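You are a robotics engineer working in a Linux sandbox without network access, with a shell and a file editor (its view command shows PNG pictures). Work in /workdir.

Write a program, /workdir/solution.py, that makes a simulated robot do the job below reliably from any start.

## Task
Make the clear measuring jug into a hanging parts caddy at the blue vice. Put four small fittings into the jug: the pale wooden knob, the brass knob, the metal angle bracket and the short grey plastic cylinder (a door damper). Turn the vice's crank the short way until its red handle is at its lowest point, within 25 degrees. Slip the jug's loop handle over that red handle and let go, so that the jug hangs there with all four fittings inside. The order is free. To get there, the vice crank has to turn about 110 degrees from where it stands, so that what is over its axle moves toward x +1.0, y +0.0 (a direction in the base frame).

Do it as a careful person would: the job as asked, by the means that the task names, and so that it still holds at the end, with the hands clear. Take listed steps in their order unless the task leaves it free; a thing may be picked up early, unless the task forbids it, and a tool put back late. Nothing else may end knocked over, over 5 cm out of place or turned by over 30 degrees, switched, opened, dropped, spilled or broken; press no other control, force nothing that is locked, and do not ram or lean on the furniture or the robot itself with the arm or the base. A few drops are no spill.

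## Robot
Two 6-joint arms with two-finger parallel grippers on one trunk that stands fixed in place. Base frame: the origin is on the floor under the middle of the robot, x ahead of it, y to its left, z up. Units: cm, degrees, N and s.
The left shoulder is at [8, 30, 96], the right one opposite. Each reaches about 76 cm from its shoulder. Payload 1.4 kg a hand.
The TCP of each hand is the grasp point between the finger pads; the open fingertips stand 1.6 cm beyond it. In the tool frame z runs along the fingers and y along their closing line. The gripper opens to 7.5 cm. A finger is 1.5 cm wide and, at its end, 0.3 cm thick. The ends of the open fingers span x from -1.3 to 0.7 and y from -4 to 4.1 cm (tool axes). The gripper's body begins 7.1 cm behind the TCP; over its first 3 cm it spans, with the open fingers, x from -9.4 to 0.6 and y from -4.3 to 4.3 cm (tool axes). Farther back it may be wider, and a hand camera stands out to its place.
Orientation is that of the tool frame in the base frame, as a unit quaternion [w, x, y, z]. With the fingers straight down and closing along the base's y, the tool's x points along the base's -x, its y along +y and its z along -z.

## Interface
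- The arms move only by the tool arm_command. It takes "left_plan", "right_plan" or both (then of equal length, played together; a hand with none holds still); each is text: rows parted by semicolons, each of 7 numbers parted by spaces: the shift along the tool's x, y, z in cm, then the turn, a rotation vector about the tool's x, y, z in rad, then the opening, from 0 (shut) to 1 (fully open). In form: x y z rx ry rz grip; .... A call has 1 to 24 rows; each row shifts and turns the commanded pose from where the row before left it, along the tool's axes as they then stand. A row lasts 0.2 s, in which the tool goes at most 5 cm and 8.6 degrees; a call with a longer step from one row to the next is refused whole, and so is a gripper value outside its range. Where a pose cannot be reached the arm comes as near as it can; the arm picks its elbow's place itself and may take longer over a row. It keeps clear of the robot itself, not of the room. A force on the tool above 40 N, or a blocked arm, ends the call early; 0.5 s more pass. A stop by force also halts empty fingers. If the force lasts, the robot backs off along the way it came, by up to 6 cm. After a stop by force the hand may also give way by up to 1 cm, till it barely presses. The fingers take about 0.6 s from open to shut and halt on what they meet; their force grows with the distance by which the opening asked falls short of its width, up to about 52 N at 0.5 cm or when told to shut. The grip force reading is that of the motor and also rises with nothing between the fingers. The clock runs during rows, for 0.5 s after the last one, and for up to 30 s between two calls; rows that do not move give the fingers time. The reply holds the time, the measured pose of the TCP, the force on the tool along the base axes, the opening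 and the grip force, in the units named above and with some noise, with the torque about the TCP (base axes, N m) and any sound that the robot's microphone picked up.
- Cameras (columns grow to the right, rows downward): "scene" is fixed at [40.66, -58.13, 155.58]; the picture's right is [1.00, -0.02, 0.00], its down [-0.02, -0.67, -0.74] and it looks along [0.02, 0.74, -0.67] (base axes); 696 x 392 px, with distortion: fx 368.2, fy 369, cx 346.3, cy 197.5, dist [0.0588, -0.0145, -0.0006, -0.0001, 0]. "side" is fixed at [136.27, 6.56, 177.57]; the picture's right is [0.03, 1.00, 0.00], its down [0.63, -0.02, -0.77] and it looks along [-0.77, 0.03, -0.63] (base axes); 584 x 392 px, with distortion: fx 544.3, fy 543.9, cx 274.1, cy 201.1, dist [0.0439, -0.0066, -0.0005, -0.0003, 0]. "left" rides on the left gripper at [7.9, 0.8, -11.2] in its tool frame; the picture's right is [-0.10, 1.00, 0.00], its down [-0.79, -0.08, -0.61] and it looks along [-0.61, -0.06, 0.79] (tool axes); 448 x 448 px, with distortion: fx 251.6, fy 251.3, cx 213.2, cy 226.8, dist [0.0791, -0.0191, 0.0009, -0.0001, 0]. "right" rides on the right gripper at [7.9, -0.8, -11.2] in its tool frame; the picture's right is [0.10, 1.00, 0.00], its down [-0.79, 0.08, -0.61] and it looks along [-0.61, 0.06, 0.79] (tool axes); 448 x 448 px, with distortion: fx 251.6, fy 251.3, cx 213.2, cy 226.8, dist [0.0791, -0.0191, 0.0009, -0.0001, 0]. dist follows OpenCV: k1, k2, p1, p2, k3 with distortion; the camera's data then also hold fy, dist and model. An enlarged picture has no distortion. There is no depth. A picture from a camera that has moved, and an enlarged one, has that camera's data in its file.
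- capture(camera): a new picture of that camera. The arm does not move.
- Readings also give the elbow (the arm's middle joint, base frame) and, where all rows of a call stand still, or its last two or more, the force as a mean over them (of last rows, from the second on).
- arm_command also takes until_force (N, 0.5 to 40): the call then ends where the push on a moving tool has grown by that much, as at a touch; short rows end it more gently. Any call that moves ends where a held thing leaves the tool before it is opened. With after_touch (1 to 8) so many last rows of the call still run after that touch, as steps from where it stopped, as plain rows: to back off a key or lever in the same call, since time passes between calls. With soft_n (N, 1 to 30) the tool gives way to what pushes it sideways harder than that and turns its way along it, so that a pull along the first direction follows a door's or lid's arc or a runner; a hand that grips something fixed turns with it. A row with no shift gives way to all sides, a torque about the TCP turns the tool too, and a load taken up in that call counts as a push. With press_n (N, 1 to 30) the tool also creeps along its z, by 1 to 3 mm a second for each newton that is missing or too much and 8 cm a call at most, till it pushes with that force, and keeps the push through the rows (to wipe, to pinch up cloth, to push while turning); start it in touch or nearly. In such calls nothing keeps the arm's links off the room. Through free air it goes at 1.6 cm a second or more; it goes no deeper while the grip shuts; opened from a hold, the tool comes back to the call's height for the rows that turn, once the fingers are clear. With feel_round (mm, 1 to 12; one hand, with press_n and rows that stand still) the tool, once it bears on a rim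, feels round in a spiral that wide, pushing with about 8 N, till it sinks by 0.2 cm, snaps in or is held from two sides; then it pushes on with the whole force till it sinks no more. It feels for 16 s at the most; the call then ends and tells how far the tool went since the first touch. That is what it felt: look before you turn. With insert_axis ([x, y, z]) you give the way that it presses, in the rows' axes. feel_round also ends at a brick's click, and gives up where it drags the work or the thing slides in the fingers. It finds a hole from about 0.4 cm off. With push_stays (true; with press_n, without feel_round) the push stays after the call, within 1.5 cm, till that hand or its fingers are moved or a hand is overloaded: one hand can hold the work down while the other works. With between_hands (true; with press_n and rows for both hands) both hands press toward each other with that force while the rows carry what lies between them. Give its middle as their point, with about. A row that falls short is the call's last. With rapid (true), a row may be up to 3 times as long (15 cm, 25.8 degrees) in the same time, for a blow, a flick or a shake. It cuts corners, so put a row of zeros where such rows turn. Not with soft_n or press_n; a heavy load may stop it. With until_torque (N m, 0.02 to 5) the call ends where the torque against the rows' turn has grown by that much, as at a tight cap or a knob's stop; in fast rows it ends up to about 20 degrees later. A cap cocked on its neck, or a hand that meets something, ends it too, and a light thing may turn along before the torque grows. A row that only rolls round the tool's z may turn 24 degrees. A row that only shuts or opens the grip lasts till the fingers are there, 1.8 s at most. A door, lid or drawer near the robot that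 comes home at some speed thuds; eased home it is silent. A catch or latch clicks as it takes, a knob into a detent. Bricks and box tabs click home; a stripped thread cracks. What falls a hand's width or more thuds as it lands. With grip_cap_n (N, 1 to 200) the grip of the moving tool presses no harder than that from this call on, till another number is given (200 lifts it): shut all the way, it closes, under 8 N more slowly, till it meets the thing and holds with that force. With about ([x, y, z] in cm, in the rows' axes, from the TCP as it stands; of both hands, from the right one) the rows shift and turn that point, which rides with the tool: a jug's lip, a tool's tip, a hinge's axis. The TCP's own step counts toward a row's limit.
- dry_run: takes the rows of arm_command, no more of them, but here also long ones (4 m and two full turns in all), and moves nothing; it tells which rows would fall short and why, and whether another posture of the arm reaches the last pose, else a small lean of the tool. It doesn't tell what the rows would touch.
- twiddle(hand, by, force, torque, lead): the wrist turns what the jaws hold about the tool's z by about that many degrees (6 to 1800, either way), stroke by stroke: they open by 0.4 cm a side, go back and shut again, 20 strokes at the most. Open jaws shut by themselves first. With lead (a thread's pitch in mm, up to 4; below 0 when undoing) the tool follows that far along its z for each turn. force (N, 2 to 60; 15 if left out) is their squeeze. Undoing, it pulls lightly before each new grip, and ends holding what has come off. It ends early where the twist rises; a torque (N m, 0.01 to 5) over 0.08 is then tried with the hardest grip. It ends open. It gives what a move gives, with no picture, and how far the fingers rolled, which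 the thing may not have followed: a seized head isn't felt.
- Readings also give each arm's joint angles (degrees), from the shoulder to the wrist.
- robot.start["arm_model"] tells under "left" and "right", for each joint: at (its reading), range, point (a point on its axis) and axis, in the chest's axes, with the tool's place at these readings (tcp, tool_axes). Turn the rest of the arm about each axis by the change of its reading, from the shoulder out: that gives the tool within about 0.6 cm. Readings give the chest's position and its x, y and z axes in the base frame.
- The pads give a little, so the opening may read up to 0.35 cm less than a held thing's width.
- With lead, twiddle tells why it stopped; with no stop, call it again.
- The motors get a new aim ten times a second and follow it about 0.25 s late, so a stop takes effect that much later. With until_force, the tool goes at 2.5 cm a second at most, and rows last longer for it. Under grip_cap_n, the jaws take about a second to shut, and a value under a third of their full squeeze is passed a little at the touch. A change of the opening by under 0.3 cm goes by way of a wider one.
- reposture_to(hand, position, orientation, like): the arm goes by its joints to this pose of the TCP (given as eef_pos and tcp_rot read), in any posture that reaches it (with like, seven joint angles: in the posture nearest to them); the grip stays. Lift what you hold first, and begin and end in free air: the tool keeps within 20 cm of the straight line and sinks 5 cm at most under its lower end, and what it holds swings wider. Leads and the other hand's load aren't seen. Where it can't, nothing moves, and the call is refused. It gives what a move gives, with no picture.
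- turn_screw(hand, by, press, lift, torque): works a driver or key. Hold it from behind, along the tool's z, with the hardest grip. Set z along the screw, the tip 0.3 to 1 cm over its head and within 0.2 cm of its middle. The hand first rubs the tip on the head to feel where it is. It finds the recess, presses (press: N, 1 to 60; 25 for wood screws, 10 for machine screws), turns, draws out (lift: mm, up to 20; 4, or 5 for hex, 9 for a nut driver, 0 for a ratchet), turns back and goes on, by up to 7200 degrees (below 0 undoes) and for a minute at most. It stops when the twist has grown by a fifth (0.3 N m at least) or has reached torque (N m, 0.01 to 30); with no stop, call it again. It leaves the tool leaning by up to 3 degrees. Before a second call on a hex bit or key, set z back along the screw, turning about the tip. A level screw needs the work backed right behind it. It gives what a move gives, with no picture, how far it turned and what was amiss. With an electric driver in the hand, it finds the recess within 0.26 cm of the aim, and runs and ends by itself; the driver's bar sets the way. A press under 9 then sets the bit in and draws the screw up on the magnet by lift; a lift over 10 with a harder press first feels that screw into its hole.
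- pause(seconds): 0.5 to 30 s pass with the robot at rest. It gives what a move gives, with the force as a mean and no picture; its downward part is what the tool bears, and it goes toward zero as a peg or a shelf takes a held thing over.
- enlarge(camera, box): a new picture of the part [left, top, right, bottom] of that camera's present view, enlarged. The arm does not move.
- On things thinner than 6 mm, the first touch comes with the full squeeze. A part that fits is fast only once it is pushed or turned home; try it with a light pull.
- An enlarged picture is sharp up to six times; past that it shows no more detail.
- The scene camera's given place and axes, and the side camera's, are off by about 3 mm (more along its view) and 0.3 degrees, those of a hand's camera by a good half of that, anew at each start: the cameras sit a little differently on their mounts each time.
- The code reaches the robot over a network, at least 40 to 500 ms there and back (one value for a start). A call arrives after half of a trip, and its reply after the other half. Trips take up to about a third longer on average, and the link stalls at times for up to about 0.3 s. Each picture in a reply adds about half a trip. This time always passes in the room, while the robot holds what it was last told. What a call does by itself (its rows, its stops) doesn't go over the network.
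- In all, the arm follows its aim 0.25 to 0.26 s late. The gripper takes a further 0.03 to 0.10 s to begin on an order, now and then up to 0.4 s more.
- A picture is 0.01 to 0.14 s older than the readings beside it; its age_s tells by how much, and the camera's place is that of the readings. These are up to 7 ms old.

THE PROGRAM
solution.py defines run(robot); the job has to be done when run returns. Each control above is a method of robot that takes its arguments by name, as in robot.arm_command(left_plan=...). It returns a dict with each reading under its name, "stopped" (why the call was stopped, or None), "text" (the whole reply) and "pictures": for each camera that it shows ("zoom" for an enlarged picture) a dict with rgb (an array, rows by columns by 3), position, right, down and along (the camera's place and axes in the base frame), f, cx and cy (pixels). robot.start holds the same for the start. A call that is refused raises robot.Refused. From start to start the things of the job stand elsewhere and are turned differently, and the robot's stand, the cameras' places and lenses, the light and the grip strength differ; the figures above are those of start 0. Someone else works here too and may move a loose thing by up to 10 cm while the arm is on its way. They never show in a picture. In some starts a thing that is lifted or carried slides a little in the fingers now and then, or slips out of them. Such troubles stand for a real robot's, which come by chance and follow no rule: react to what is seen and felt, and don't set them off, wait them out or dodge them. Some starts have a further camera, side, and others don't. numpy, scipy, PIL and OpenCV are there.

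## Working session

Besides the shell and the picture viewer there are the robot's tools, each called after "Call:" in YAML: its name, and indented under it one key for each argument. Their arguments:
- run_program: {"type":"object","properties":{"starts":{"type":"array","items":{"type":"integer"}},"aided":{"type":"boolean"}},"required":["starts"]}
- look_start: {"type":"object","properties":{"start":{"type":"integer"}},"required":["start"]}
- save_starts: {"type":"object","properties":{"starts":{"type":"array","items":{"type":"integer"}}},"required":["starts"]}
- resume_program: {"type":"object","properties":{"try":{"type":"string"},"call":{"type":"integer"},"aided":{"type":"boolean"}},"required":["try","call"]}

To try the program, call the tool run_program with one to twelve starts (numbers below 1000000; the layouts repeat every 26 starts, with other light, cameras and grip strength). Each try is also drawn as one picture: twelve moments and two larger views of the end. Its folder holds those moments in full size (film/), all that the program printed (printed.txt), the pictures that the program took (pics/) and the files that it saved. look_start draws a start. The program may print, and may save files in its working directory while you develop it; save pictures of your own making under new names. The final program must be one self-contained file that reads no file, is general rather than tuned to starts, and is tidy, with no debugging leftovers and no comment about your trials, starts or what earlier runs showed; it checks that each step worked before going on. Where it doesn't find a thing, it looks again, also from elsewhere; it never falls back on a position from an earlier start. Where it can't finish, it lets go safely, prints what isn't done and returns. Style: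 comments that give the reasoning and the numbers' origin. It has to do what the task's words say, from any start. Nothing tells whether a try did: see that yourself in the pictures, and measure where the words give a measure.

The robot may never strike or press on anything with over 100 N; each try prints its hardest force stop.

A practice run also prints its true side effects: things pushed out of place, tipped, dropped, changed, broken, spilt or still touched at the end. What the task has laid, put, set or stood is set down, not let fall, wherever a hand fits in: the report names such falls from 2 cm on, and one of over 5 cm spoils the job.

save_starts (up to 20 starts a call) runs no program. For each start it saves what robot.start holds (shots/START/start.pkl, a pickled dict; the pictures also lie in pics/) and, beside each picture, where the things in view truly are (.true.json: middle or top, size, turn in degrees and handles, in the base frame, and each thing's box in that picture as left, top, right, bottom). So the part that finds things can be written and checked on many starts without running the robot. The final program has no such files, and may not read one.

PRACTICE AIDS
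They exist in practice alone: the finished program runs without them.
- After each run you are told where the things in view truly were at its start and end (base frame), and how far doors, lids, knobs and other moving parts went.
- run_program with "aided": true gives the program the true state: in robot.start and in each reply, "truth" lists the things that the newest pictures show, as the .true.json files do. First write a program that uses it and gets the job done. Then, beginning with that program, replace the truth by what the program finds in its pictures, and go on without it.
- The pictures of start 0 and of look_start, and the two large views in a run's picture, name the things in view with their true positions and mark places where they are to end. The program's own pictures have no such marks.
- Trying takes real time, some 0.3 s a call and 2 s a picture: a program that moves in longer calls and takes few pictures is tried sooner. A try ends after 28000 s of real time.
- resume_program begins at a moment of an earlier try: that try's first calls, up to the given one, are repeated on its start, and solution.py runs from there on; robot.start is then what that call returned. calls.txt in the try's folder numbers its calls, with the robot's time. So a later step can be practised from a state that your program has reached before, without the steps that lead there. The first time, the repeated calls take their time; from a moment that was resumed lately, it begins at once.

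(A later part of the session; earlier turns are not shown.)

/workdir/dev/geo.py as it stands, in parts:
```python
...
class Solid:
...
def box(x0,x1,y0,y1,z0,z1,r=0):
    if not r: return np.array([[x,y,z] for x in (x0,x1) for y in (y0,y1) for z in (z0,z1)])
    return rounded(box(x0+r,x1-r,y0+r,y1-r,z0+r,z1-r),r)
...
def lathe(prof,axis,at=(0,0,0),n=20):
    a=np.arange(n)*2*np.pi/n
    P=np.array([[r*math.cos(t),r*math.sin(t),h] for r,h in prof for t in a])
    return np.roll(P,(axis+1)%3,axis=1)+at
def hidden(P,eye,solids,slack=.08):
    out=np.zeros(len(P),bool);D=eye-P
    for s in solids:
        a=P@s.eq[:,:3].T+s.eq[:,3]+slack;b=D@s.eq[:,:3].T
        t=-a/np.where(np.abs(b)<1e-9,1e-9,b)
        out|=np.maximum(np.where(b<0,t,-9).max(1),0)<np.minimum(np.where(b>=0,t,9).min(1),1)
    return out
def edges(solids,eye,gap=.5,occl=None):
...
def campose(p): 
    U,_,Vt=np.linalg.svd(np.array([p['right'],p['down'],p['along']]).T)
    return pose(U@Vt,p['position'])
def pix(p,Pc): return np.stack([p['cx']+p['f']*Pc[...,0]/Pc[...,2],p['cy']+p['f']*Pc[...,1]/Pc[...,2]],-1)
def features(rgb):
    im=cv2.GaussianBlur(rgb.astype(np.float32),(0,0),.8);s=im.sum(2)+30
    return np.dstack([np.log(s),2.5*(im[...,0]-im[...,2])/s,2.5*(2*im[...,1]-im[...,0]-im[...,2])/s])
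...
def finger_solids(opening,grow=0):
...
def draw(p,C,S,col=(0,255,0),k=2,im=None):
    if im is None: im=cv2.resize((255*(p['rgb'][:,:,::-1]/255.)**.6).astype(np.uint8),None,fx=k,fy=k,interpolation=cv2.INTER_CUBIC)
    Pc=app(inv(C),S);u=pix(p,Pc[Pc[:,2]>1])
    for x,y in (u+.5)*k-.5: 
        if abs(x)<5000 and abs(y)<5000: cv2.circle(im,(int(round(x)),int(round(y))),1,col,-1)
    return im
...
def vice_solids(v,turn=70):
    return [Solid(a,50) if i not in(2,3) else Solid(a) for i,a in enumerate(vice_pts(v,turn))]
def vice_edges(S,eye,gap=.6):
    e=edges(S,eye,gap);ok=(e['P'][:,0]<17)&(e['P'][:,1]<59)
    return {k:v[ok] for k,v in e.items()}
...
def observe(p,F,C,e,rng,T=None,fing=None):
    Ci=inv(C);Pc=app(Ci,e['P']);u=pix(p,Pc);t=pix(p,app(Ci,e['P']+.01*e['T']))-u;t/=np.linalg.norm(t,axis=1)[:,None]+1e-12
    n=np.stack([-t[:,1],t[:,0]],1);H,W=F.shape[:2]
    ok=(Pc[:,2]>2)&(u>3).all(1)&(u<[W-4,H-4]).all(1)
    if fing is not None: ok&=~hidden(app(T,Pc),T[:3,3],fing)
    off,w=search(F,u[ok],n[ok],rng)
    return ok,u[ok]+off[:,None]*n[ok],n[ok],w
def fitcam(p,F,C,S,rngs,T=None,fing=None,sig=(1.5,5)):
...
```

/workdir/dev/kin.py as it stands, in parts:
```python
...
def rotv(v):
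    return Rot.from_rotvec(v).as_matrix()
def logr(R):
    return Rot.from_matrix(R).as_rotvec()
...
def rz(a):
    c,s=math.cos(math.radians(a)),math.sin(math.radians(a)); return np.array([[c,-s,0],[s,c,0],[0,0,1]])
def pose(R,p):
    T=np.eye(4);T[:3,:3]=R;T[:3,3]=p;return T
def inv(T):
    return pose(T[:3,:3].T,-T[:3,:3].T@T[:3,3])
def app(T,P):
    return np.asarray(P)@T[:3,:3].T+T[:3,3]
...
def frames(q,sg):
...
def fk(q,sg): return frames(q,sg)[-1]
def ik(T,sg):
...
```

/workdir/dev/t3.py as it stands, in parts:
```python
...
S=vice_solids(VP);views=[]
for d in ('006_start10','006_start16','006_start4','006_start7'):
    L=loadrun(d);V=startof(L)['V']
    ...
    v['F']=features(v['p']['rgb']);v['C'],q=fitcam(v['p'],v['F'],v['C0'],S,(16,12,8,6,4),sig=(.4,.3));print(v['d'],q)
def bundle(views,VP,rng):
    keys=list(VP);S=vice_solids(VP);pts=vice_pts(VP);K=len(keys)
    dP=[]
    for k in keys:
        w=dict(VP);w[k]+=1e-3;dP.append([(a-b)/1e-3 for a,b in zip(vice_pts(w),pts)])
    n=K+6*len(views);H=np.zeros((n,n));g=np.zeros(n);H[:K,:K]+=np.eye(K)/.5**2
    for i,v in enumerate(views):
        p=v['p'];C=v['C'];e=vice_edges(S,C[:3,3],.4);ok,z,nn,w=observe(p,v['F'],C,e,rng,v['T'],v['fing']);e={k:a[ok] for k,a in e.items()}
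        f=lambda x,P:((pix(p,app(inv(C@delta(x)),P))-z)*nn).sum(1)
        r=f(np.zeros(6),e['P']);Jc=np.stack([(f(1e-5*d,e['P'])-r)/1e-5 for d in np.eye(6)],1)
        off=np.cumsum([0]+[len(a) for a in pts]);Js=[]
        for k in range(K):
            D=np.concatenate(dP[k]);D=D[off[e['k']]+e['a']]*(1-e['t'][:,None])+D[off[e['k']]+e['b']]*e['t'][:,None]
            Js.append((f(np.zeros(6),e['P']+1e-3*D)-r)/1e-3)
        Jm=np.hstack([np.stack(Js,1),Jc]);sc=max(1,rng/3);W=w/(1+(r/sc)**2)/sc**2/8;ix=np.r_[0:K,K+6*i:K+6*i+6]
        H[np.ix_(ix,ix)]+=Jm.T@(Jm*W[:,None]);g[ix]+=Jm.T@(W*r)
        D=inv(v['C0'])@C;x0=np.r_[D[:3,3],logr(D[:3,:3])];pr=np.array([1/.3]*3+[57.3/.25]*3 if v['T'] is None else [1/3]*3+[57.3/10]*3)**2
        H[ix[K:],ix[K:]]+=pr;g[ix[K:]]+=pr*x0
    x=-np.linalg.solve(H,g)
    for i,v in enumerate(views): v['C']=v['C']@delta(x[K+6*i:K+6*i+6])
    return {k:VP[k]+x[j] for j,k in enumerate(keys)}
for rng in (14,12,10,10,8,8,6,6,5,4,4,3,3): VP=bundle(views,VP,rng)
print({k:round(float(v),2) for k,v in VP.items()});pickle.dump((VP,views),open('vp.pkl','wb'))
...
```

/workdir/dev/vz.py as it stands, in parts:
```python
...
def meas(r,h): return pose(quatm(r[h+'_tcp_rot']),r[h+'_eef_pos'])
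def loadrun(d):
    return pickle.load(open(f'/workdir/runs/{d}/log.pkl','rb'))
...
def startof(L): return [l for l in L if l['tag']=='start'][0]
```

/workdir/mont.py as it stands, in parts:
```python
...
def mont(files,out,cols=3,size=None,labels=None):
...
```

View /workdir/v/a.png

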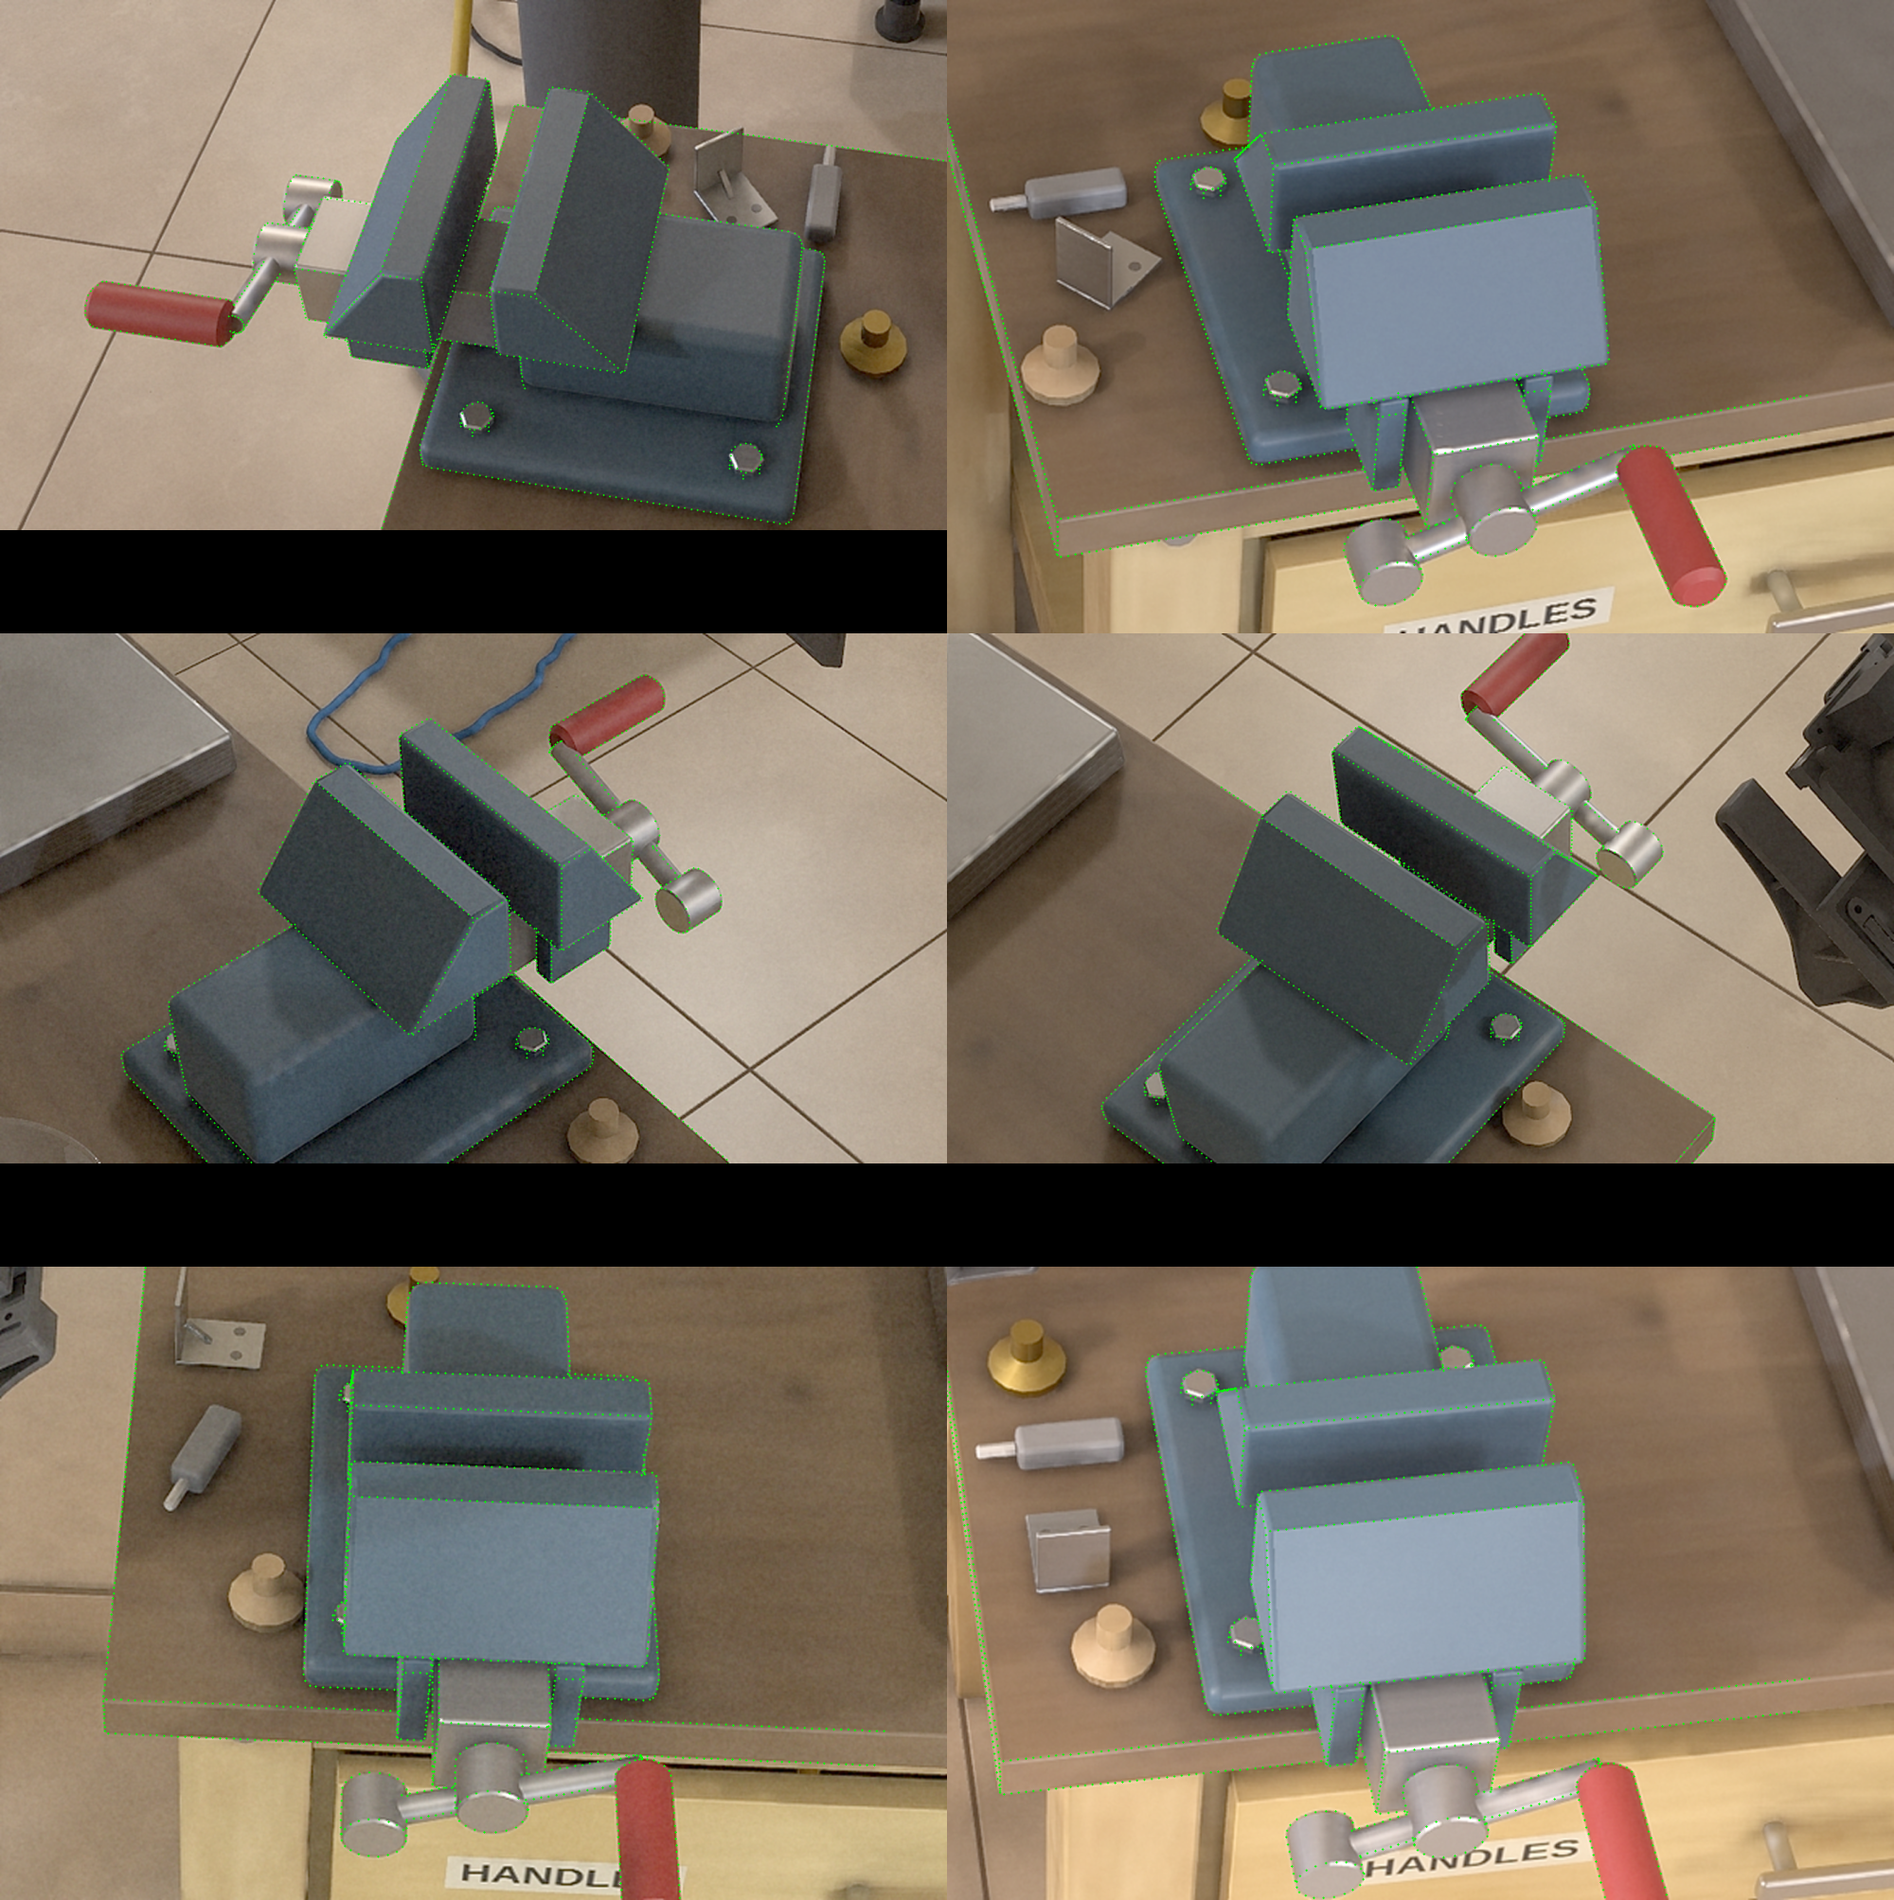

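```bash
cd /workdir; cat > dev/t4.py <<'E'
from geo import *
import re
src=open('t3.py').read();exec(src[src.index('def bundle'):src.index('for rng in (14')])
VP,views=pickle.load(open('vp.pkl','rb'));S=vice_solids(VP);fing=finger_solids(7.5,.25);hv=[]
for d in ('006_start10','006_start16','006_start4','006_start7'):
    L=loadrun(d);V=startof(L)['V']
    for l in L:
        if l['tag']=='tour':
            p=l['pics']['zoom'];M=meas(l['last'],'left');T=inv(M)@campose(p)
            v=dict(p=p,C0=inv(V)@campose(p),T=T,fing=fing,d=d,M=M,V=V,q=np.array(l['last']['left_joint angles'])[[0,1,3,4,5,6]],F=features(p['rgb']),l=l)
            v['C'],v['qual']=fitcam(p,v['F'],v['C0'],S,(24,20,16,12,8,6,4,3,3),T,fing);hv.append(v)
good=[v for v in hv if v['qual']>.45];print(len(good),len(hv))
for rng in (4,4,3,3,3): VP=bundle(views+good,VP,rng)
print({k:round(float(v),2) for k,v in VP.items()});S=vice_solids(VP)
for v in hv:
    Tt=v['V']@v['C']@inv(v['T']);v['true']=Tt;M=v['M'];D=inv(M)@Tt;qt=ik(Tt,1)
    print(v['d'][4:],f"{v['qual']:.2f}",'q',np.round(v['q']),'dp',Tt[:3,3]-M[:3,3],'rot(tool)',np.degrees(logr(D[:3,:3])),'dq',qt-ik(M,1) if qt is not None else None)
pickle.dump((VP,views,hv),open('vp2.pkl','wb'))
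ims=[]
for v in hv[::5]:
    P=vice_edges(S,v['C'][:3,3],.3)['P'];ims.append(draw(v['p'],v['C'],P))
mont(ims,'/workdir/v/a.png',4,500)
E
cd dev; time python3 t4.py
```

```text
56 56
{'bx': 7.46, 'by0': 6.94, 'by1': 24.9, 'bz': 1.69, 'ox': 3.49, 'oy0': 10.99, 'oy1': 23.84, 'oz': 8.41, 'jx': 5.92, 'fy0': 10.98, 'fy1': 16.81, 'fy2': 12.94, 'fz0': 8.58, 'jz': 13.44, 'my0': 2.72, 'my1': 7.96, 'my2': 6.1, 'mz0': 7.87, 'cx0': 2.48, 'cx1': 3.56, 'cy0': 2.62, 'cy1': 6.53, 'cz0': 2.58, 'sx': 2.15, 'sy': -0.06, 'sz': 2.19, 'hr': 1.39, 'hy0': -2.7, 'hy1': -0.36, 'ar': 0.51, 'ay': -1.79, 'wr': 1.27, 'wy0': -3.01, 'wy1': -0.74, 'wd': 4.8, 'pr': 1.07, 'py0': -8.73, 'py1': -1.94, 'tx': -15.92, 'ty': 6.04, 'tz': 2.42, 'lx': 5.53, 'ly0': 9.4, 'ly1': 22.41, 'lz': 2.24, 'lr': 0.82}
start10 0.86 q [28.  4. 88. 52. 84. 31.] dp [-0.01 -0.11 -0.09] rot(tool) [-1.24 -0.49  1.58] dq [ 1.02  0.27 -0.43  0.31  1.91 -0.77]
start10 0.86 q [27.  2. 88. 57. 96. 58.] dp [-0.04 -0.24  0.02] rot(tool) [-0.73 -0.47  1.72] dq [ 0.95  0.77 -1.21  0.9   1.3  -0.87]
start10 0.88 q [ 29.  11.  80.  67.  84. -50.] dp [ 0.1  -0.27  0.02] rot(tool) [-0.8   1.28  1.44] dq [ 1.16  0.54 -0.58  0.17  1.93 -0.37]
start10 0.89 q [18.  4. 91. 43. 85. 10.] dp [-0.17 -0.39 -0.07] rot(tool) [-1.02  0.3   1.59] dq [ 1.38  0.3  -0.5   0.6   1.84 -0.58]
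start10 0.84 q [ 28.  -2.  96.  58. 112.  20.] dp [-0.07 -0.14  0.19] rot(tool) [-0.9  -0.35  1.59] dq [ 1.04  0.34 -0.59  0.6   1.45 -0.61]
start10 0.89 q [10. 18. 68. 63. 87. -7.] dp [-0.14 -0.46  0.07] rot(tool) [-1.09  0.48  1.62] dq [ 1.41  0.24 -0.6   0.64  1.88 -0.43]
start10 0.89 q [11. 30. 50. 74. 92.  7.] dp [-0.06 -0.28 -0.  ] rot(tool) [-1.07 -0.07  1.55] dq [ 0.98  0.15 -0.24  0.2   1.49 -0.66]
start10 0.87 q [18. 34. 45. 79. 97. 21.] dp [-0.11 -0.29  0.06] rot(tool) [-1.13 -0.37  1.59] dq [ 1.04  0.44 -0.9   0.65  1.58 -0.62]
start10 0.80 q [13. 17. 71. 71. 96. 44.] dp [-0.14 -0.33 -0.07] rot(tool) [-0.77 -0.68  1.9 ] dq [ 1.19  0.13 -0.15  0.18  1.46 -0.78]
start10 0.91 q [ 10.  10.  79.  66.  72. -16.] dp [-0.07 -0.36 -0.07] rot(tool) [-1.15  0.81  1.54] dq [ 1.45  0.16 -0.32  0.22  1.95 -0.3 ]
start10 0.87 q [18. 10. 87. 51. 79. 12.] dp [ 0.01 -0.14 -0.1 ] rot(tool) [-1.14  0.07  1.47] dq [ 0.89  0.28 -0.38  0.27  1.58 -0.76]
start10 0.85 q [ 22.  32.  47.  72.  95. -22.] dp [ 0.01 -0.33  0.05] rot(tool) [-0.98  0.71  1.42] dq [ 0.99  1.   -1.65  1.03  1.64 -0.51]
start10 0.87 q [ 22.   6.  85.  53. 102.  45.] dp [-0.21 -0.34 -0.07] rot(tool) [-0.51 -0.5   1.84] dq [ 1.2   0.12 -0.08  0.19  1.41 -0.84]
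start10 0.91 q [  7.  21.  61.  66.  76. -24.] dp [-0.15 -0.4   0.02] rot(tool) [-0.98  0.77  1.57] dq [ 1.3  -0.13  0.    0.19  1.91 -0.51]
start16 0.89 q [16. 25. 59. 79. 83. -1.] dp [ 0.26 -0.06 -0.13] rot(tool) [-0.6   0.95  1.59] dq [ 0.42  1.84 -2.58  1.64  0.74 -1.29]
start16 0.86 q [ 18.  27.  54.  78.  89. -14.] dp [ 0.14 -0.2  -0.11] rot(tool) [-0.45  1.    1.62] dq [ 0.66  1.6  -2.3   1.55  0.92 -1.01]
start16 0.89 q [ 26.  -2.  96.  51.  88. -45.] dp [ 0.04 -0.35 -0.18] rot(tool) [0.17 0.92 1.56] dq [ 1.01  0.87 -0.63  0.51  1.11 -0.75]
start16 0.86 q [ 33.   6.  88.  43.  90. -46.] dp [-0.09 -0.5  -0.3 ] rot(tool) [-0.17  1.07  1.81] dq [ 1.35  0.76 -0.26  0.14  1.81 -0.82]
start16 0.85 q [36. 27. 54. 75. 99. 63.] dp [ 0.16  0.18 -0.41] rot(tool) [-1.09 -0.22  1.84] dq [ 0.04  1.21 -1.26  0.93  0.72 -1.66]
start16 0.86 q [18.  8. 81. 56. 86.  7.] dp [ 0.03 -0.26 -0.3 ] rot(tool) [-0.71  0.6   1.78] dq [ 0.92  0.75 -0.53  0.42  1.18 -1.07]
start16 0.85 q [ 35.   4.  87.  51.  86. -42.] dp [ 0.   -0.41 -0.35] rot(tool) [-0.26  1.12  1.66] dq [ 1.23  0.79 -0.16 -0.03  1.7  -0.73]
start16 0.85 q [33. 23. 59. 73. 95. -6.] dp [ 0.08 -0.36 -0.13] rot(tool) [-0.52  0.89  2.08] dq [ 0.87  1.67 -2.23  1.47  0.98 -1.2 ]
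start16 0.81 q [42. 28. 48. 76. 94.  4.] dp [ 0.24 -0.29 -0.31] rot(tool) [-1.02  0.84  1.8 ] dq [ 0.66  2.3  -3.1   1.74  1.29 -1.14]
start16 0.83 q [18. 21. 65. 60. 91. 32.] dp [-0.01 -0.08 -0.34] rot(tool) [-1.    0.28  1.97] dq [ 0.59  0.86 -0.86  0.77  1.03 -1.46]
start16 0.85 q [22. 21. 68. 71. 86.  7.] dp [ 0.26 -0.02 -0.25] rot(tool) [-0.7   0.85  1.61] dq [ 0.33  1.54 -1.77  1.13  0.71 -1.35]
start16 0.85 q [31. 18. 74. 56. 98. 25.] dp [ 0.15  0.03 -0.35] rot(tool) [-0.83  0.4   1.85] dq [ 0.29  1.01 -0.84  0.58  0.75 -1.5 ]
start16 0.83 q [ 29.   2.  97.  41.  85. -50.] dp [-0.1  -0.59 -0.3 ] rot(tool) [0.19 0.85 1.89] dq [ 1.41  0.75 -0.26  0.12  1.43 -0.84]
start16 0.90 q [ 21.  20.  74.  49.  93. -42.] dp [-0.03 -0.51 -0.23] rot(tool) [0.18 0.68 1.8 ] dq [ 0.97  0.75 -0.62  0.53  0.9  -0.99]
start4 0.82 q [-0. -2. 90. 65. 84. -4.] dp [ 0.09 -0.1  -0.52] rot(tool) [-2.49  1.95 -1.33] dq [ 1.5   1.62 -0.92  1.06  3.23  2.55]
start4 0.84 q [ -0. -18. 106.  60.  98. -34.] dp [ 0.05 -0.37 -0.28] rot(tool) [-0.49  2.75 -0.82] dq [ 2.11  2.1  -1.3   1.61  2.94  3.02]
start4 0.83 q [-26. -24. 111.  60.  76. -59.] dp [-0.04 -0.75 -0.61] rot(tool) [ 0.77  2.82 -1.92] dq [ 3.47  1.01 -0.1   0.69  3.76  4.47]
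start4 0.82 q [ 16. -10.  92.  80.  96.   1.] dp [ 0.26  0.02 -0.27] rot(tool) [-2.72  1.82 -0.91] dq [ 1.42  2.07 -1.1   1.12  3.07  2.52]
start4 0.87 q [-12.   0.  89.  67.  69.  -3.] dp [ 0.23 -0.44 -0.5 ] rot(tool) [-2.47  2.4  -2.07] dq [ 2.08  2.06 -1.78  1.51  3.33  3.28]
start4 0.81 q [-13.  -3.  87.  75.  80.  13.] dp [ 0.13 -0.29 -0.31] rot(tool) [-2.89  1.81 -1.25] dq [ 1.9   2.17 -2.02  2.11  2.95  2.69]
start4 0.86 q [  3. -15. 106.  47. 106. -13.] dp [ 0.08 -0.31 -0.52] rot(tool) [-1.94  2.17 -0.81] dq [ 1.91  1.89 -0.82  1.21  3.58  2.88]
start4 0.84 q [ -3. -10. 101.  48.  89. -18.] dp [ 0.13 -0.45 -0.52] rot(tool) [-1.47  2.78 -1.18] dq [ 2.1   2.1  -1.61  1.78  3.54  2.81]
start4 0.81 q [ 16. -24. 117.  47. 107.  16.] dp [ 0.18  0.12 -0.42] rot(tool) [-2.77  0.99 -0.53] dq [ 1.14  1.96 -0.82  1.    3.07  2.04]
start4 0.84 q [-28.  -6. 103.  48.  85. -32.] dp [ 0.07 -0.77 -0.52] rot(tool) [-0.56  2.95 -1.54] dq [ 2.38  1.39 -0.97  1.74  3.27  3.4 ]
start4 0.82 q [-21.  -8.  99.  53. 100.  24.] dp [-0.04 -0.42 -0.5 ] rot(tool) [-2.82  0.77 -0.79] dq [ 1.97  1.19 -0.62  1.74  3.35  2.84]
start4 0.88 q [-12.  -8. 102.  53.  86.  -2.] dp [ 0.08 -0.36 -0.52] rot(tool) [-2.56  2.12 -1.61] dq [ 2.1   1.67 -1.06  1.4   3.74  3.29]
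start4 0.81 q [-18. -17. 104.  60.  79. -26.] dp [ 0.09 -0.52 -0.51] rot(tool) [-0.92  2.82 -1.68] dq [ 2.53  1.58 -0.81  1.1   3.34  3.47]
start4 0.88 q [ -3. -12.  94.  80.  86. -15.] dp [ 0.11 -0.19 -0.22] rot(tool) [-1.81  2.54 -1.41] dq [ 1.99  1.92 -1.22  1.26  2.98  3.22]
start7 0.87 q [ 29.  20.  60.  82.  90. -11.] dp [-0.29 -0.59  0.25] rot(tool) [-1.07 -1.56  1.99] dq [ 1.63 -1.77  2.16 -2.12  1.29 -0.47]
start7 0.85 q [ 42.  -8.  99.  60. 114.  -0.] dp [-0.6  -0.69  0.3 ] rot(tool) [-0.76 -1.54  1.59] dq [ 2.74 -0.84  0.69 -0.42  2.07  0.32]
start7 0.84 q [ 52.   2.  96.  42. 103.  30.] dp [-0.56 -0.56  0.24] rot(tool) [-0.17 -1.72  2.13] dq [ 2.16 -0.59  0.7  -1.17  2.4  -0.8 ]
start7 0.84 q [ 29. -13. 110.  43.  89. -23.] dp [-0.56 -0.63  0.47] rot(tool) [-1.23 -1.13  2.36] dq [ 2.65 -1.64  1.07 -0.93  2.39 -0.36]
start7 0.52 q [ 45.  12.  82.  52.  91. -23.] dp [ 0.5   0.4  -0.06] rot(tool) [ 1.7  -3.62  1.23] dq [-2.28 -2.41  3.98 -4.11 -4.34 -3.07]
start7 0.82 q [43. 18. 69. 76. 92. -8.] dp [-0.49 -0.83  0.21] rot(tool) [-1.06 -1.41  2.31] dq [ 2.16 -1.04  1.17 -1.58  1.51 -0.33]
start7 0.88 q [27.  7. 82. 61. 91. 47.] dp [-0.5  -0.74  0.37] rot(tool) [ 0.45 -1.72  2.34] dq [ 2.23 -1.16  0.78 -1.06  2.1  -0.48]
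start7 0.82 q [ 20.   8.  80.  62.  74. -45.] dp [-0.37 -0.53  0.47] rot(tool) [-1.61 -0.46  2.76] dq [ 1.69 -2.    1.87 -1.78  1.67 -0.87]
start7 0.88 q [32. 28. 57. 72. 95. 39.] dp [-0.29 -0.61  0.31] rot(tool) [ 0.21 -1.67  1.97] dq [ 1.47 -1.    1.05 -1.36  1.46 -0.77]
start7 0.82 q [47. 11. 80. 56. 97. 32.] dp [-0.48 -0.71  0.24] rot(tool) [-0.05 -1.52  2.12] dq [ 1.96 -0.4   0.35 -1.01  1.91 -0.65]
start7 0.66 q [ 39.  15.  76.  54.  78. -58.] dp [-0.26 -0.15  0.08] rot(tool) [-1.55 -1.67  2.14] dq [ 0.26 -2.67  4.41 -4.03 -0.46 -1.44]
start7 0.85 q [24. 13. 78. 57. 85. 26.] dp [-0.48 -0.66  0.36] rot(tool) [-0.01 -1.72  2.49] dq [ 1.87 -1.63  1.58 -1.62  1.75 -0.8 ]
start7 0.86 q [29. 16. 68. 66. 68. 10.] dp [-0.29 -0.5   0.24] rot(tool) [-1.01 -1.56  2.63] dq [ 1.67 -1.59  1.59 -2.02  2.1  -0.56]
start7 0.85 q [ 20. -11. 102.  57.  95. -11.] dp [-0.52 -0.6   0.43] rot(tool) [-0.69 -1.64  2.06] dq [ 2.35 -1.94  1.22 -0.83  1.62 -0.24]
real	0m20.929s
user	0m29.527s
sys	0m0.898s
```

View /workdir/v/a.png

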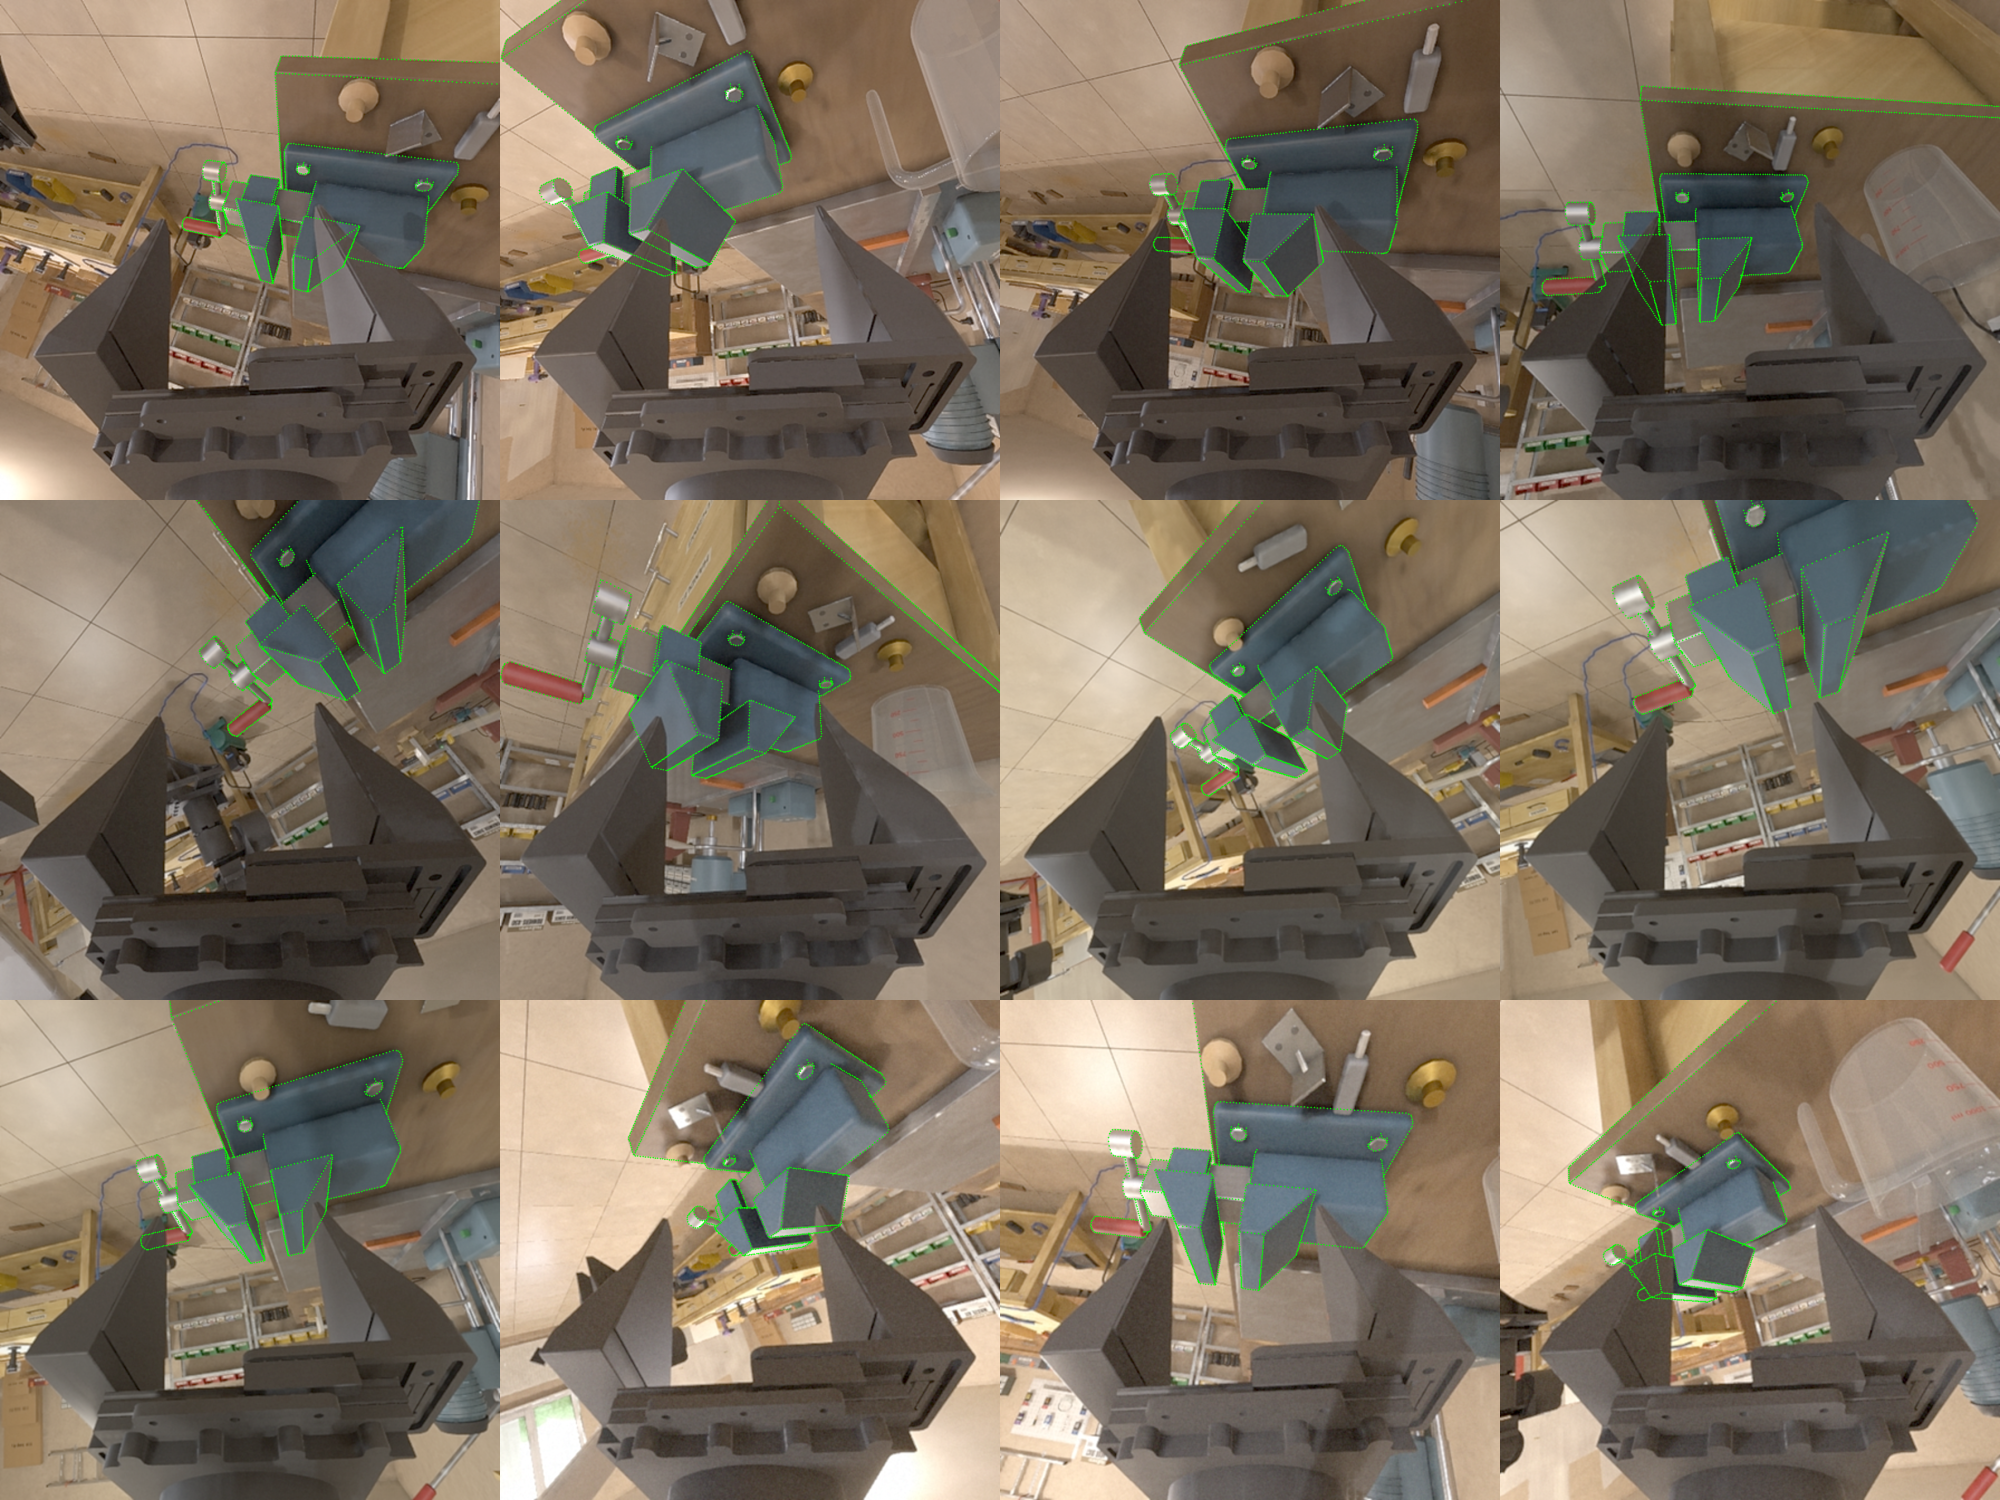

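```bash
cd /workdir; cat > dev/t5.py <<'E'
from geo import *
from scipy.optimize import least_squares
VP,views,hv=pickle.load(open('vp2.pkl','rb'))
def models(name,x,v):
    q=ik(v['M'],1);M=v['M'];fr=frames(q,1)
    if name=='joint': return fk(q+x[:6],1)
    if name=='joint+base': T=fk(q+x[:6],1);T[:3,3]+=x[6:9];return T
    if name=='joint+mount': return fk(q+x[:6],1)@pose(rotv(x[9:12]*.01),x[6:9])
    if name=='joint+base+mount': T=fk(q+x[:6],1)@pose(rotv(x[9:12]*.01),x[6:9]);T[:3,3]+=x[12:15];return T
    if name=='baserot': return pose(rotv(x[:3]*.01)@M[:3,:3],M[:3,3]+x[3:6])
    if name=='toolrot': return pose(M[:3,:3]@rotv(x[:3]*.01),M[:3,3]+x[3:6])
    if name=='wristrot': W=fr[4][:3,:3];return pose(W@rotv(x[:3]*.01)@W.T@M[:3,:3],M[:3,3]+x[3:6])
    if name=='jointrot+base': return pose(fk(q+x[:6],1)[:3,:3],M[:3,3]+x[6:9])
    if name=='jointscale': T=fk(q+x[:6],1);return pose(T[:3,:3],M[:3,3]+x[6]*(T[:3,3]-M[:3,3])+x[7:10])
for name,n in (('joint',6),('joint+base',9),('joint+mount',12),('joint+base+mount',15),('baserot',6),('toolrot',6),('wristrot',6),('jointrot+base',9),('jointscale',10)):
    print(name)
    for d in ('006_start10','006_start16','006_start4','006_start7'):
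        vs=[v for v in hv if v['d']==d and v['qual']>.75]
        def f(x):
            o=[]
            for v in vs:
                T=models(name,x,v);o+=[*(T[:3,3]-v['true'][:3,3]),*(np.degrees(logr(T[:3,:3]@v['true'][:3,:3].T))*.4)]
            return np.r_[o,.02*x]
        s=least_squares(f,np.zeros(n));r=s.fun[:-n].reshape(-1,6)
        print('  ',d,'rms',np.sqrt((r**2).mean(0))*[1,1,1,2.5,2.5,2.5],'x',s.x)
E
cd dev; python3 t5.py
```

```text
joint
   006_start10 rms [0.09 0.09 0.05 0.12 0.15 0.18] x [ 1.13  0.28 -0.46  0.4   1.65 -0.64]
   006_start16 rms [0.17 0.19 0.1  0.16 0.17 0.15] x [ 0.72  0.98 -0.84  0.6   1.01 -1.15]
   006_start4 rms [0.15 0.25 0.12 0.25 0.2  0.19] x [ 1.92  1.73 -1.03  1.39  3.15  2.91]
   006_start7 rms [0.21 0.17 0.13 0.33 0.3  0.2 ] x [ 1.88 -1.23  1.13 -1.35  1.68 -0.66]
joint+base
   006_start10 rms [0.06 0.08 0.05 0.12 0.12 0.18] x [ 0.6  -0.28 -0.11  0.61  1.4  -1.09  0.15 -0.42 -0.14]
   006_start16 rms [0.13 0.2  0.06 0.13 0.13 0.15] x [ 0.07  0.24  1.08 -0.54  0.7  -1.71  0.   -0.49  0.42]
   006_start4 rms [0.07 0.11 0.06 0.2  0.16 0.17] x [ 0.55 -0.2   0.98  1.32  2.57  1.73  0.97 -0.57  0.2 ]
   006_start7 rms [0.07 0.1  0.09 0.21 0.09 0.16] x [-0.16 -0.53  1.6  -2.61  0.7  -2.39 -1.09 -0.78  0.52]
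joint+mount
   006_start10 rms [0.09 0.09 0.05 0.1  0.14 0.16] x [ 1.1   0.1  -0.18  0.12  1.55 -0.5   0.    0.02  0.01 -0.22  0.36  0.29]
   006_start16 rms [0.08 0.08 0.08 0.15 0.14 0.15] x [ 0.61  0.26  0.48  0.04  0.83 -0.94 -0.4   0.04 -0.02 -0.28  0.06  0.54]
   006_start4 rms [0.09 0.16 0.1  0.17 0.18 0.17] x [ 1.55  0.91 -0.02  1.56  2.64  1.95 -0.58 -0.06  0.07 -0.79 -0.53 -1.12]
   006_start7 rms [0.14 0.12 0.14 0.25 0.24 0.17] x [ 1.3  -0.59  1.28 -1.79  1.06 -0.87 -0.   -0.26 -0.51 -0.62 -0.76  0.51]
joint+base+mount
   006_start10 rms [0.06 0.08 0.06 0.09 0.12 0.16] x [ 0.57 -0.34 -0.31  0.7   1.41 -0.84 -0.03  0.02 -0.16 -0.01  0.38  0.48  0.19 -0.47 -0.44]
   006_start16 rms [0.05 0.1  0.07 0.13 0.12 0.15] x [ 0.01  0.07  0.02  0.73  0.59 -1.33 -0.4   0.08 -0.38 -0.19 -0.05  0.76  0.11 -0.55 -0.61]
   006_start4 rms [0.04 0.05 0.06 0.13 0.14 0.17] x [ 0.78 -0.1   0.83  1.74  2.58  1.46 -0.33  0.04 -0.11 -0.3  -0.66 -0.84  0.84 -0.47 -0.03]
   006_start7 rms [0.06 0.08 0.08 0.2  0.08 0.14] x [-0.06 -0.26  0.62 -1.7   0.6  -1.74  0.01 -0.07 -0.29 -0.27 -0.42  1.   -0.82 -0.7   0.03]
baserot
   006_start10 rms [0.08 0.1  0.08 0.08 0.24 0.21] x [ 3.01 -0.61 -1.48 -0.08 -0.29 -0.  ]
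   006_start16 rms [0.12 0.22 0.09 0.2  0.33 0.22] x [ 2.87  0.03 -2.03  0.08 -0.24 -0.26]
   006_start4 rms [0.08 0.24 0.12 0.78 0.63 0.27] x [ 1.8   3.75  3.78  0.1  -0.35 -0.44]
   006_start7 rms [0.11 0.09 0.09 0.28 0.33 0.23] x [ 1.29 -3.9  -2.64 -0.45 -0.64  0.32]
toolrot
   006_start10 rms [0.08 0.1  0.08 0.37 0.49 0.2 ] x [-1.68  0.18  2.79 -0.08 -0.29 -0.  ]
   006_start16 rms [0.12 0.22 0.09 0.36 0.39 0.22] x [-0.85  1.28  3.1   0.08 -0.24 -0.26]
   006_start4 rms [0.08 0.24 0.12 0.98 0.81 0.41] x [-3.13  3.82 -2.22  0.1  -0.35 -0.44]
   006_start7 rms [0.11 0.09 0.09 0.61 0.37 0.3 ] x [-1.02 -2.57  3.89 -0.45 -0.64  0.32]
wristrot
   006_start10 rms [0.08 0.1  0.08 0.14 0.15 0.2 ] x [ 1.93  0.39 -2.79 -0.08 -0.29 -0.  ]
   006_start16 rms [0.12 0.22 0.09 0.14 0.12 0.16] x [ 1.16  1.36 -3.1   0.08 -0.24 -0.26]
   006_start4 rms [0.08 0.24 0.12 0.33 0.22 0.38] x [ 4.07  3.52  2.22  0.1  -0.35 -0.44]
   006_start7 rms [0.11 0.09 0.09 0.27 0.13 0.24] x [ 1.44 -2.63 -3.89 -0.45 -0.64  0.32]
jointrot+base
   006_start10 rms [0.08 0.1  0.08 0.12 0.13 0.18] x [ 0.73  0.08  0.08  0.08  1.46 -0.98 -0.08 -0.29 -0.  ]
   006_start16 rms [0.12 0.22 0.09 0.14 0.12 0.15] x [-0.16  0.26  0.26  0.26  0.59 -1.91  0.08 -0.24 -0.26]
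   006_start4 rms [0.08 0.24 0.12 0.2  0.14 0.17] x [ 0.9   0.7   0.7   0.7   2.74  2.03  0.1  -0.35 -0.44]
   006_start7 rms [0.11 0.09 0.09 0.21 0.08 0.16] x [ 0.02 -0.52 -0.52 -0.52  0.8  -2.26 -0.45 -0.64  0.32]
jointscale
   006_start10 rms [0.06 0.08 0.05 0.12 0.12 0.18] x [ 0.6  -0.31 -0.11  0.64  1.4  -1.09  0.94  0.16 -0.42 -0.15]
   006_start16 rms [0.13 0.2  0.06 0.13 0.13 0.15] x [ 0.11  0.23  1.03 -0.49  0.72 -1.68  1.14  0.01 -0.5   0.49]
   006_start4 rms [0.07 0.11 0.06 0.2  0.16 0.17] x [ 0.56 -0.34  1.15  1.29  2.58  1.74  0.92  0.95 -0.54  0.17]
   006_start7 rms [0.06 0.09 0.08 0.21 0.09 0.16] x [-0.2   0.08  2.81 -4.45  0.69 -2.43  0.45 -0.91 -0.61  0.78]
```

```bash
cd /workdir; cat > dev/t6.py <<'E'
from geo import *
VP,views,hv=pickle.load(open('vp2.pkl','rb'));S=vice_solids(VP)
views=[v for v in views if v['d']!='17']+[v for v in hv if v['qual']>.75]
ST={d:startof(loadrun(d)) for d in set(v['d'] for v in views)}
def knob(g): return [lathe([(g.r0,0),(g.r1,g.z0),(g.r1,g.z1),(g.r2,g.z2)],2),lathe([(g.r3,g.z2-.3),(g.r3,g.z3)],2)]
def damper(g): return [box(g.x0,g.x1,-g.w,g.w,0,g.h,.25),lathe([(g.r,g.x1-.2),(g.r,g.x2)],0,(0,0,g.z),12)]
def bracket(g): return [box(g.x0,g.x1,-g.w,g.w,0,g.t),box(g.x0,g.x0+g.t2,-g.w,g.w,0,g.h)]
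for name,fn,par in (('door knob',knob,dict(r0=1.55,r1=1.7,z0=.2,z1=.55,r2=.65,z2=1.4,r3=.65,z3=2.6)),('door damper',damper,dict(x0=-3.1,x1=1.3,x2=3.1,w=.78,h=1.4,r=.35,z=.7)),('angle bracket',bracket,dict(x0=-2,x1=2,w=1.5,t=.2,t2=.2,h=4))):
    mk=lambda p:[np.array(a,float) for a in fn(type('o',(),p))]
    for rng in (5,4,3,3,2,2,2):
        pts=mk(par);sol=[Solid(a,50) for a in pts];keys=list(par);off=np.cumsum([0]+[len(a) for a in pts])
        dP=[np.concatenate([(a-b)/1e-3 for a,b in zip(mk({**par,k:par[k]+1e-3}),pts)]) for k in keys]
        H=np.eye(len(keys))/.1**2;g=np.zeros(len(keys));ims=[]
        for v in views:
            st=ST[v['d']]
            for t in st['things']:
                if t['name']!=name: continue
                O=inv(st['V'])@pose(rz(t['yaw']),[*t['centre'][:2],86]);C=inv(O)@v['C'];p=v['p']
                e=edges(sol,C[:3,3],.15);vis=~hidden(app(O,e['P']),v['C'][:3,3],S[:11]);e={k:a[vis] for k,a in e.items()}
                if len(e['P'])<30: continue
                try: ok,z,nn,w=observe(p,v['F'],C,e,rng,v['T'],v['fing'])
                except cv2.error: continue
                if ok.mean()<.9: continue
                e={k:a[ok] for k,a in e.items()};f=lambda P:((pix(p,app(inv(C),P))-z)*nn).sum(1);r=f(e['P'])
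                Jm=np.stack([(f(e['P']+1e-3*(D[off[e['k']]+e['a']]*(1-e['t'][:,None])+D[off[e['k']]+e['b']]*e['t'][:,None]))-r)/1e-3 for D in dP],1)
                W=w/(1+r**2)/8;H+=Jm.T@(Jm*W[:,None]);g+=Jm.T@(W*r)
                if rng==2:
                    c=(pix(p,app(inv(C),[0,0,1.3]))*4).astype(int);im=draw(p,C,e['P'][::2],k=4);im=cv2.copyMakeBorder(im,170,170,170,170,0)[c[1]:c[1]+340,c[0]:c[0]+340];ims.append(im)
        x=-np.linalg.solve(H,g);par={k:par[k]+d for k,d in zip(keys,x)}
    print(name,{k:round(float(a),2) for k,a in par.items()})
    cv2.imwrite('/tmp/x.png',ims[0]);mont(ims[::max(1,len(ims)//12)][:12],f'/tmp/{name[-4:]}.png',6)
mont(['/tmp/knob.png','/tmp/mper.png','/tmp/cket.png'],'/workdir/v/a.png',1)
E
cd dev; time python3 t6.py
```

```text
door knob {'r0': 1.24, 'r1': 1.76, 'z0': 0.36, 'z1': 0.4, 'r2': 0.54, 'z2': 1.26, 'r3': 0.53, 'z3': 2.51}
door damper {'x0': -3.15, 'x1': 1.47, 'x2': 2.99, 'w': 0.83, 'h': 1.26, 'r': 0.39, 'z': 0.52}
angle bracket {'x0': -1.92, 'x1': 2.19, 'w': 1.44, 't': 0.11, 't2': 0.19, 'h': 3.92}
real	0m13.437s
user	0m11.939s
sys	0m3.128s
```

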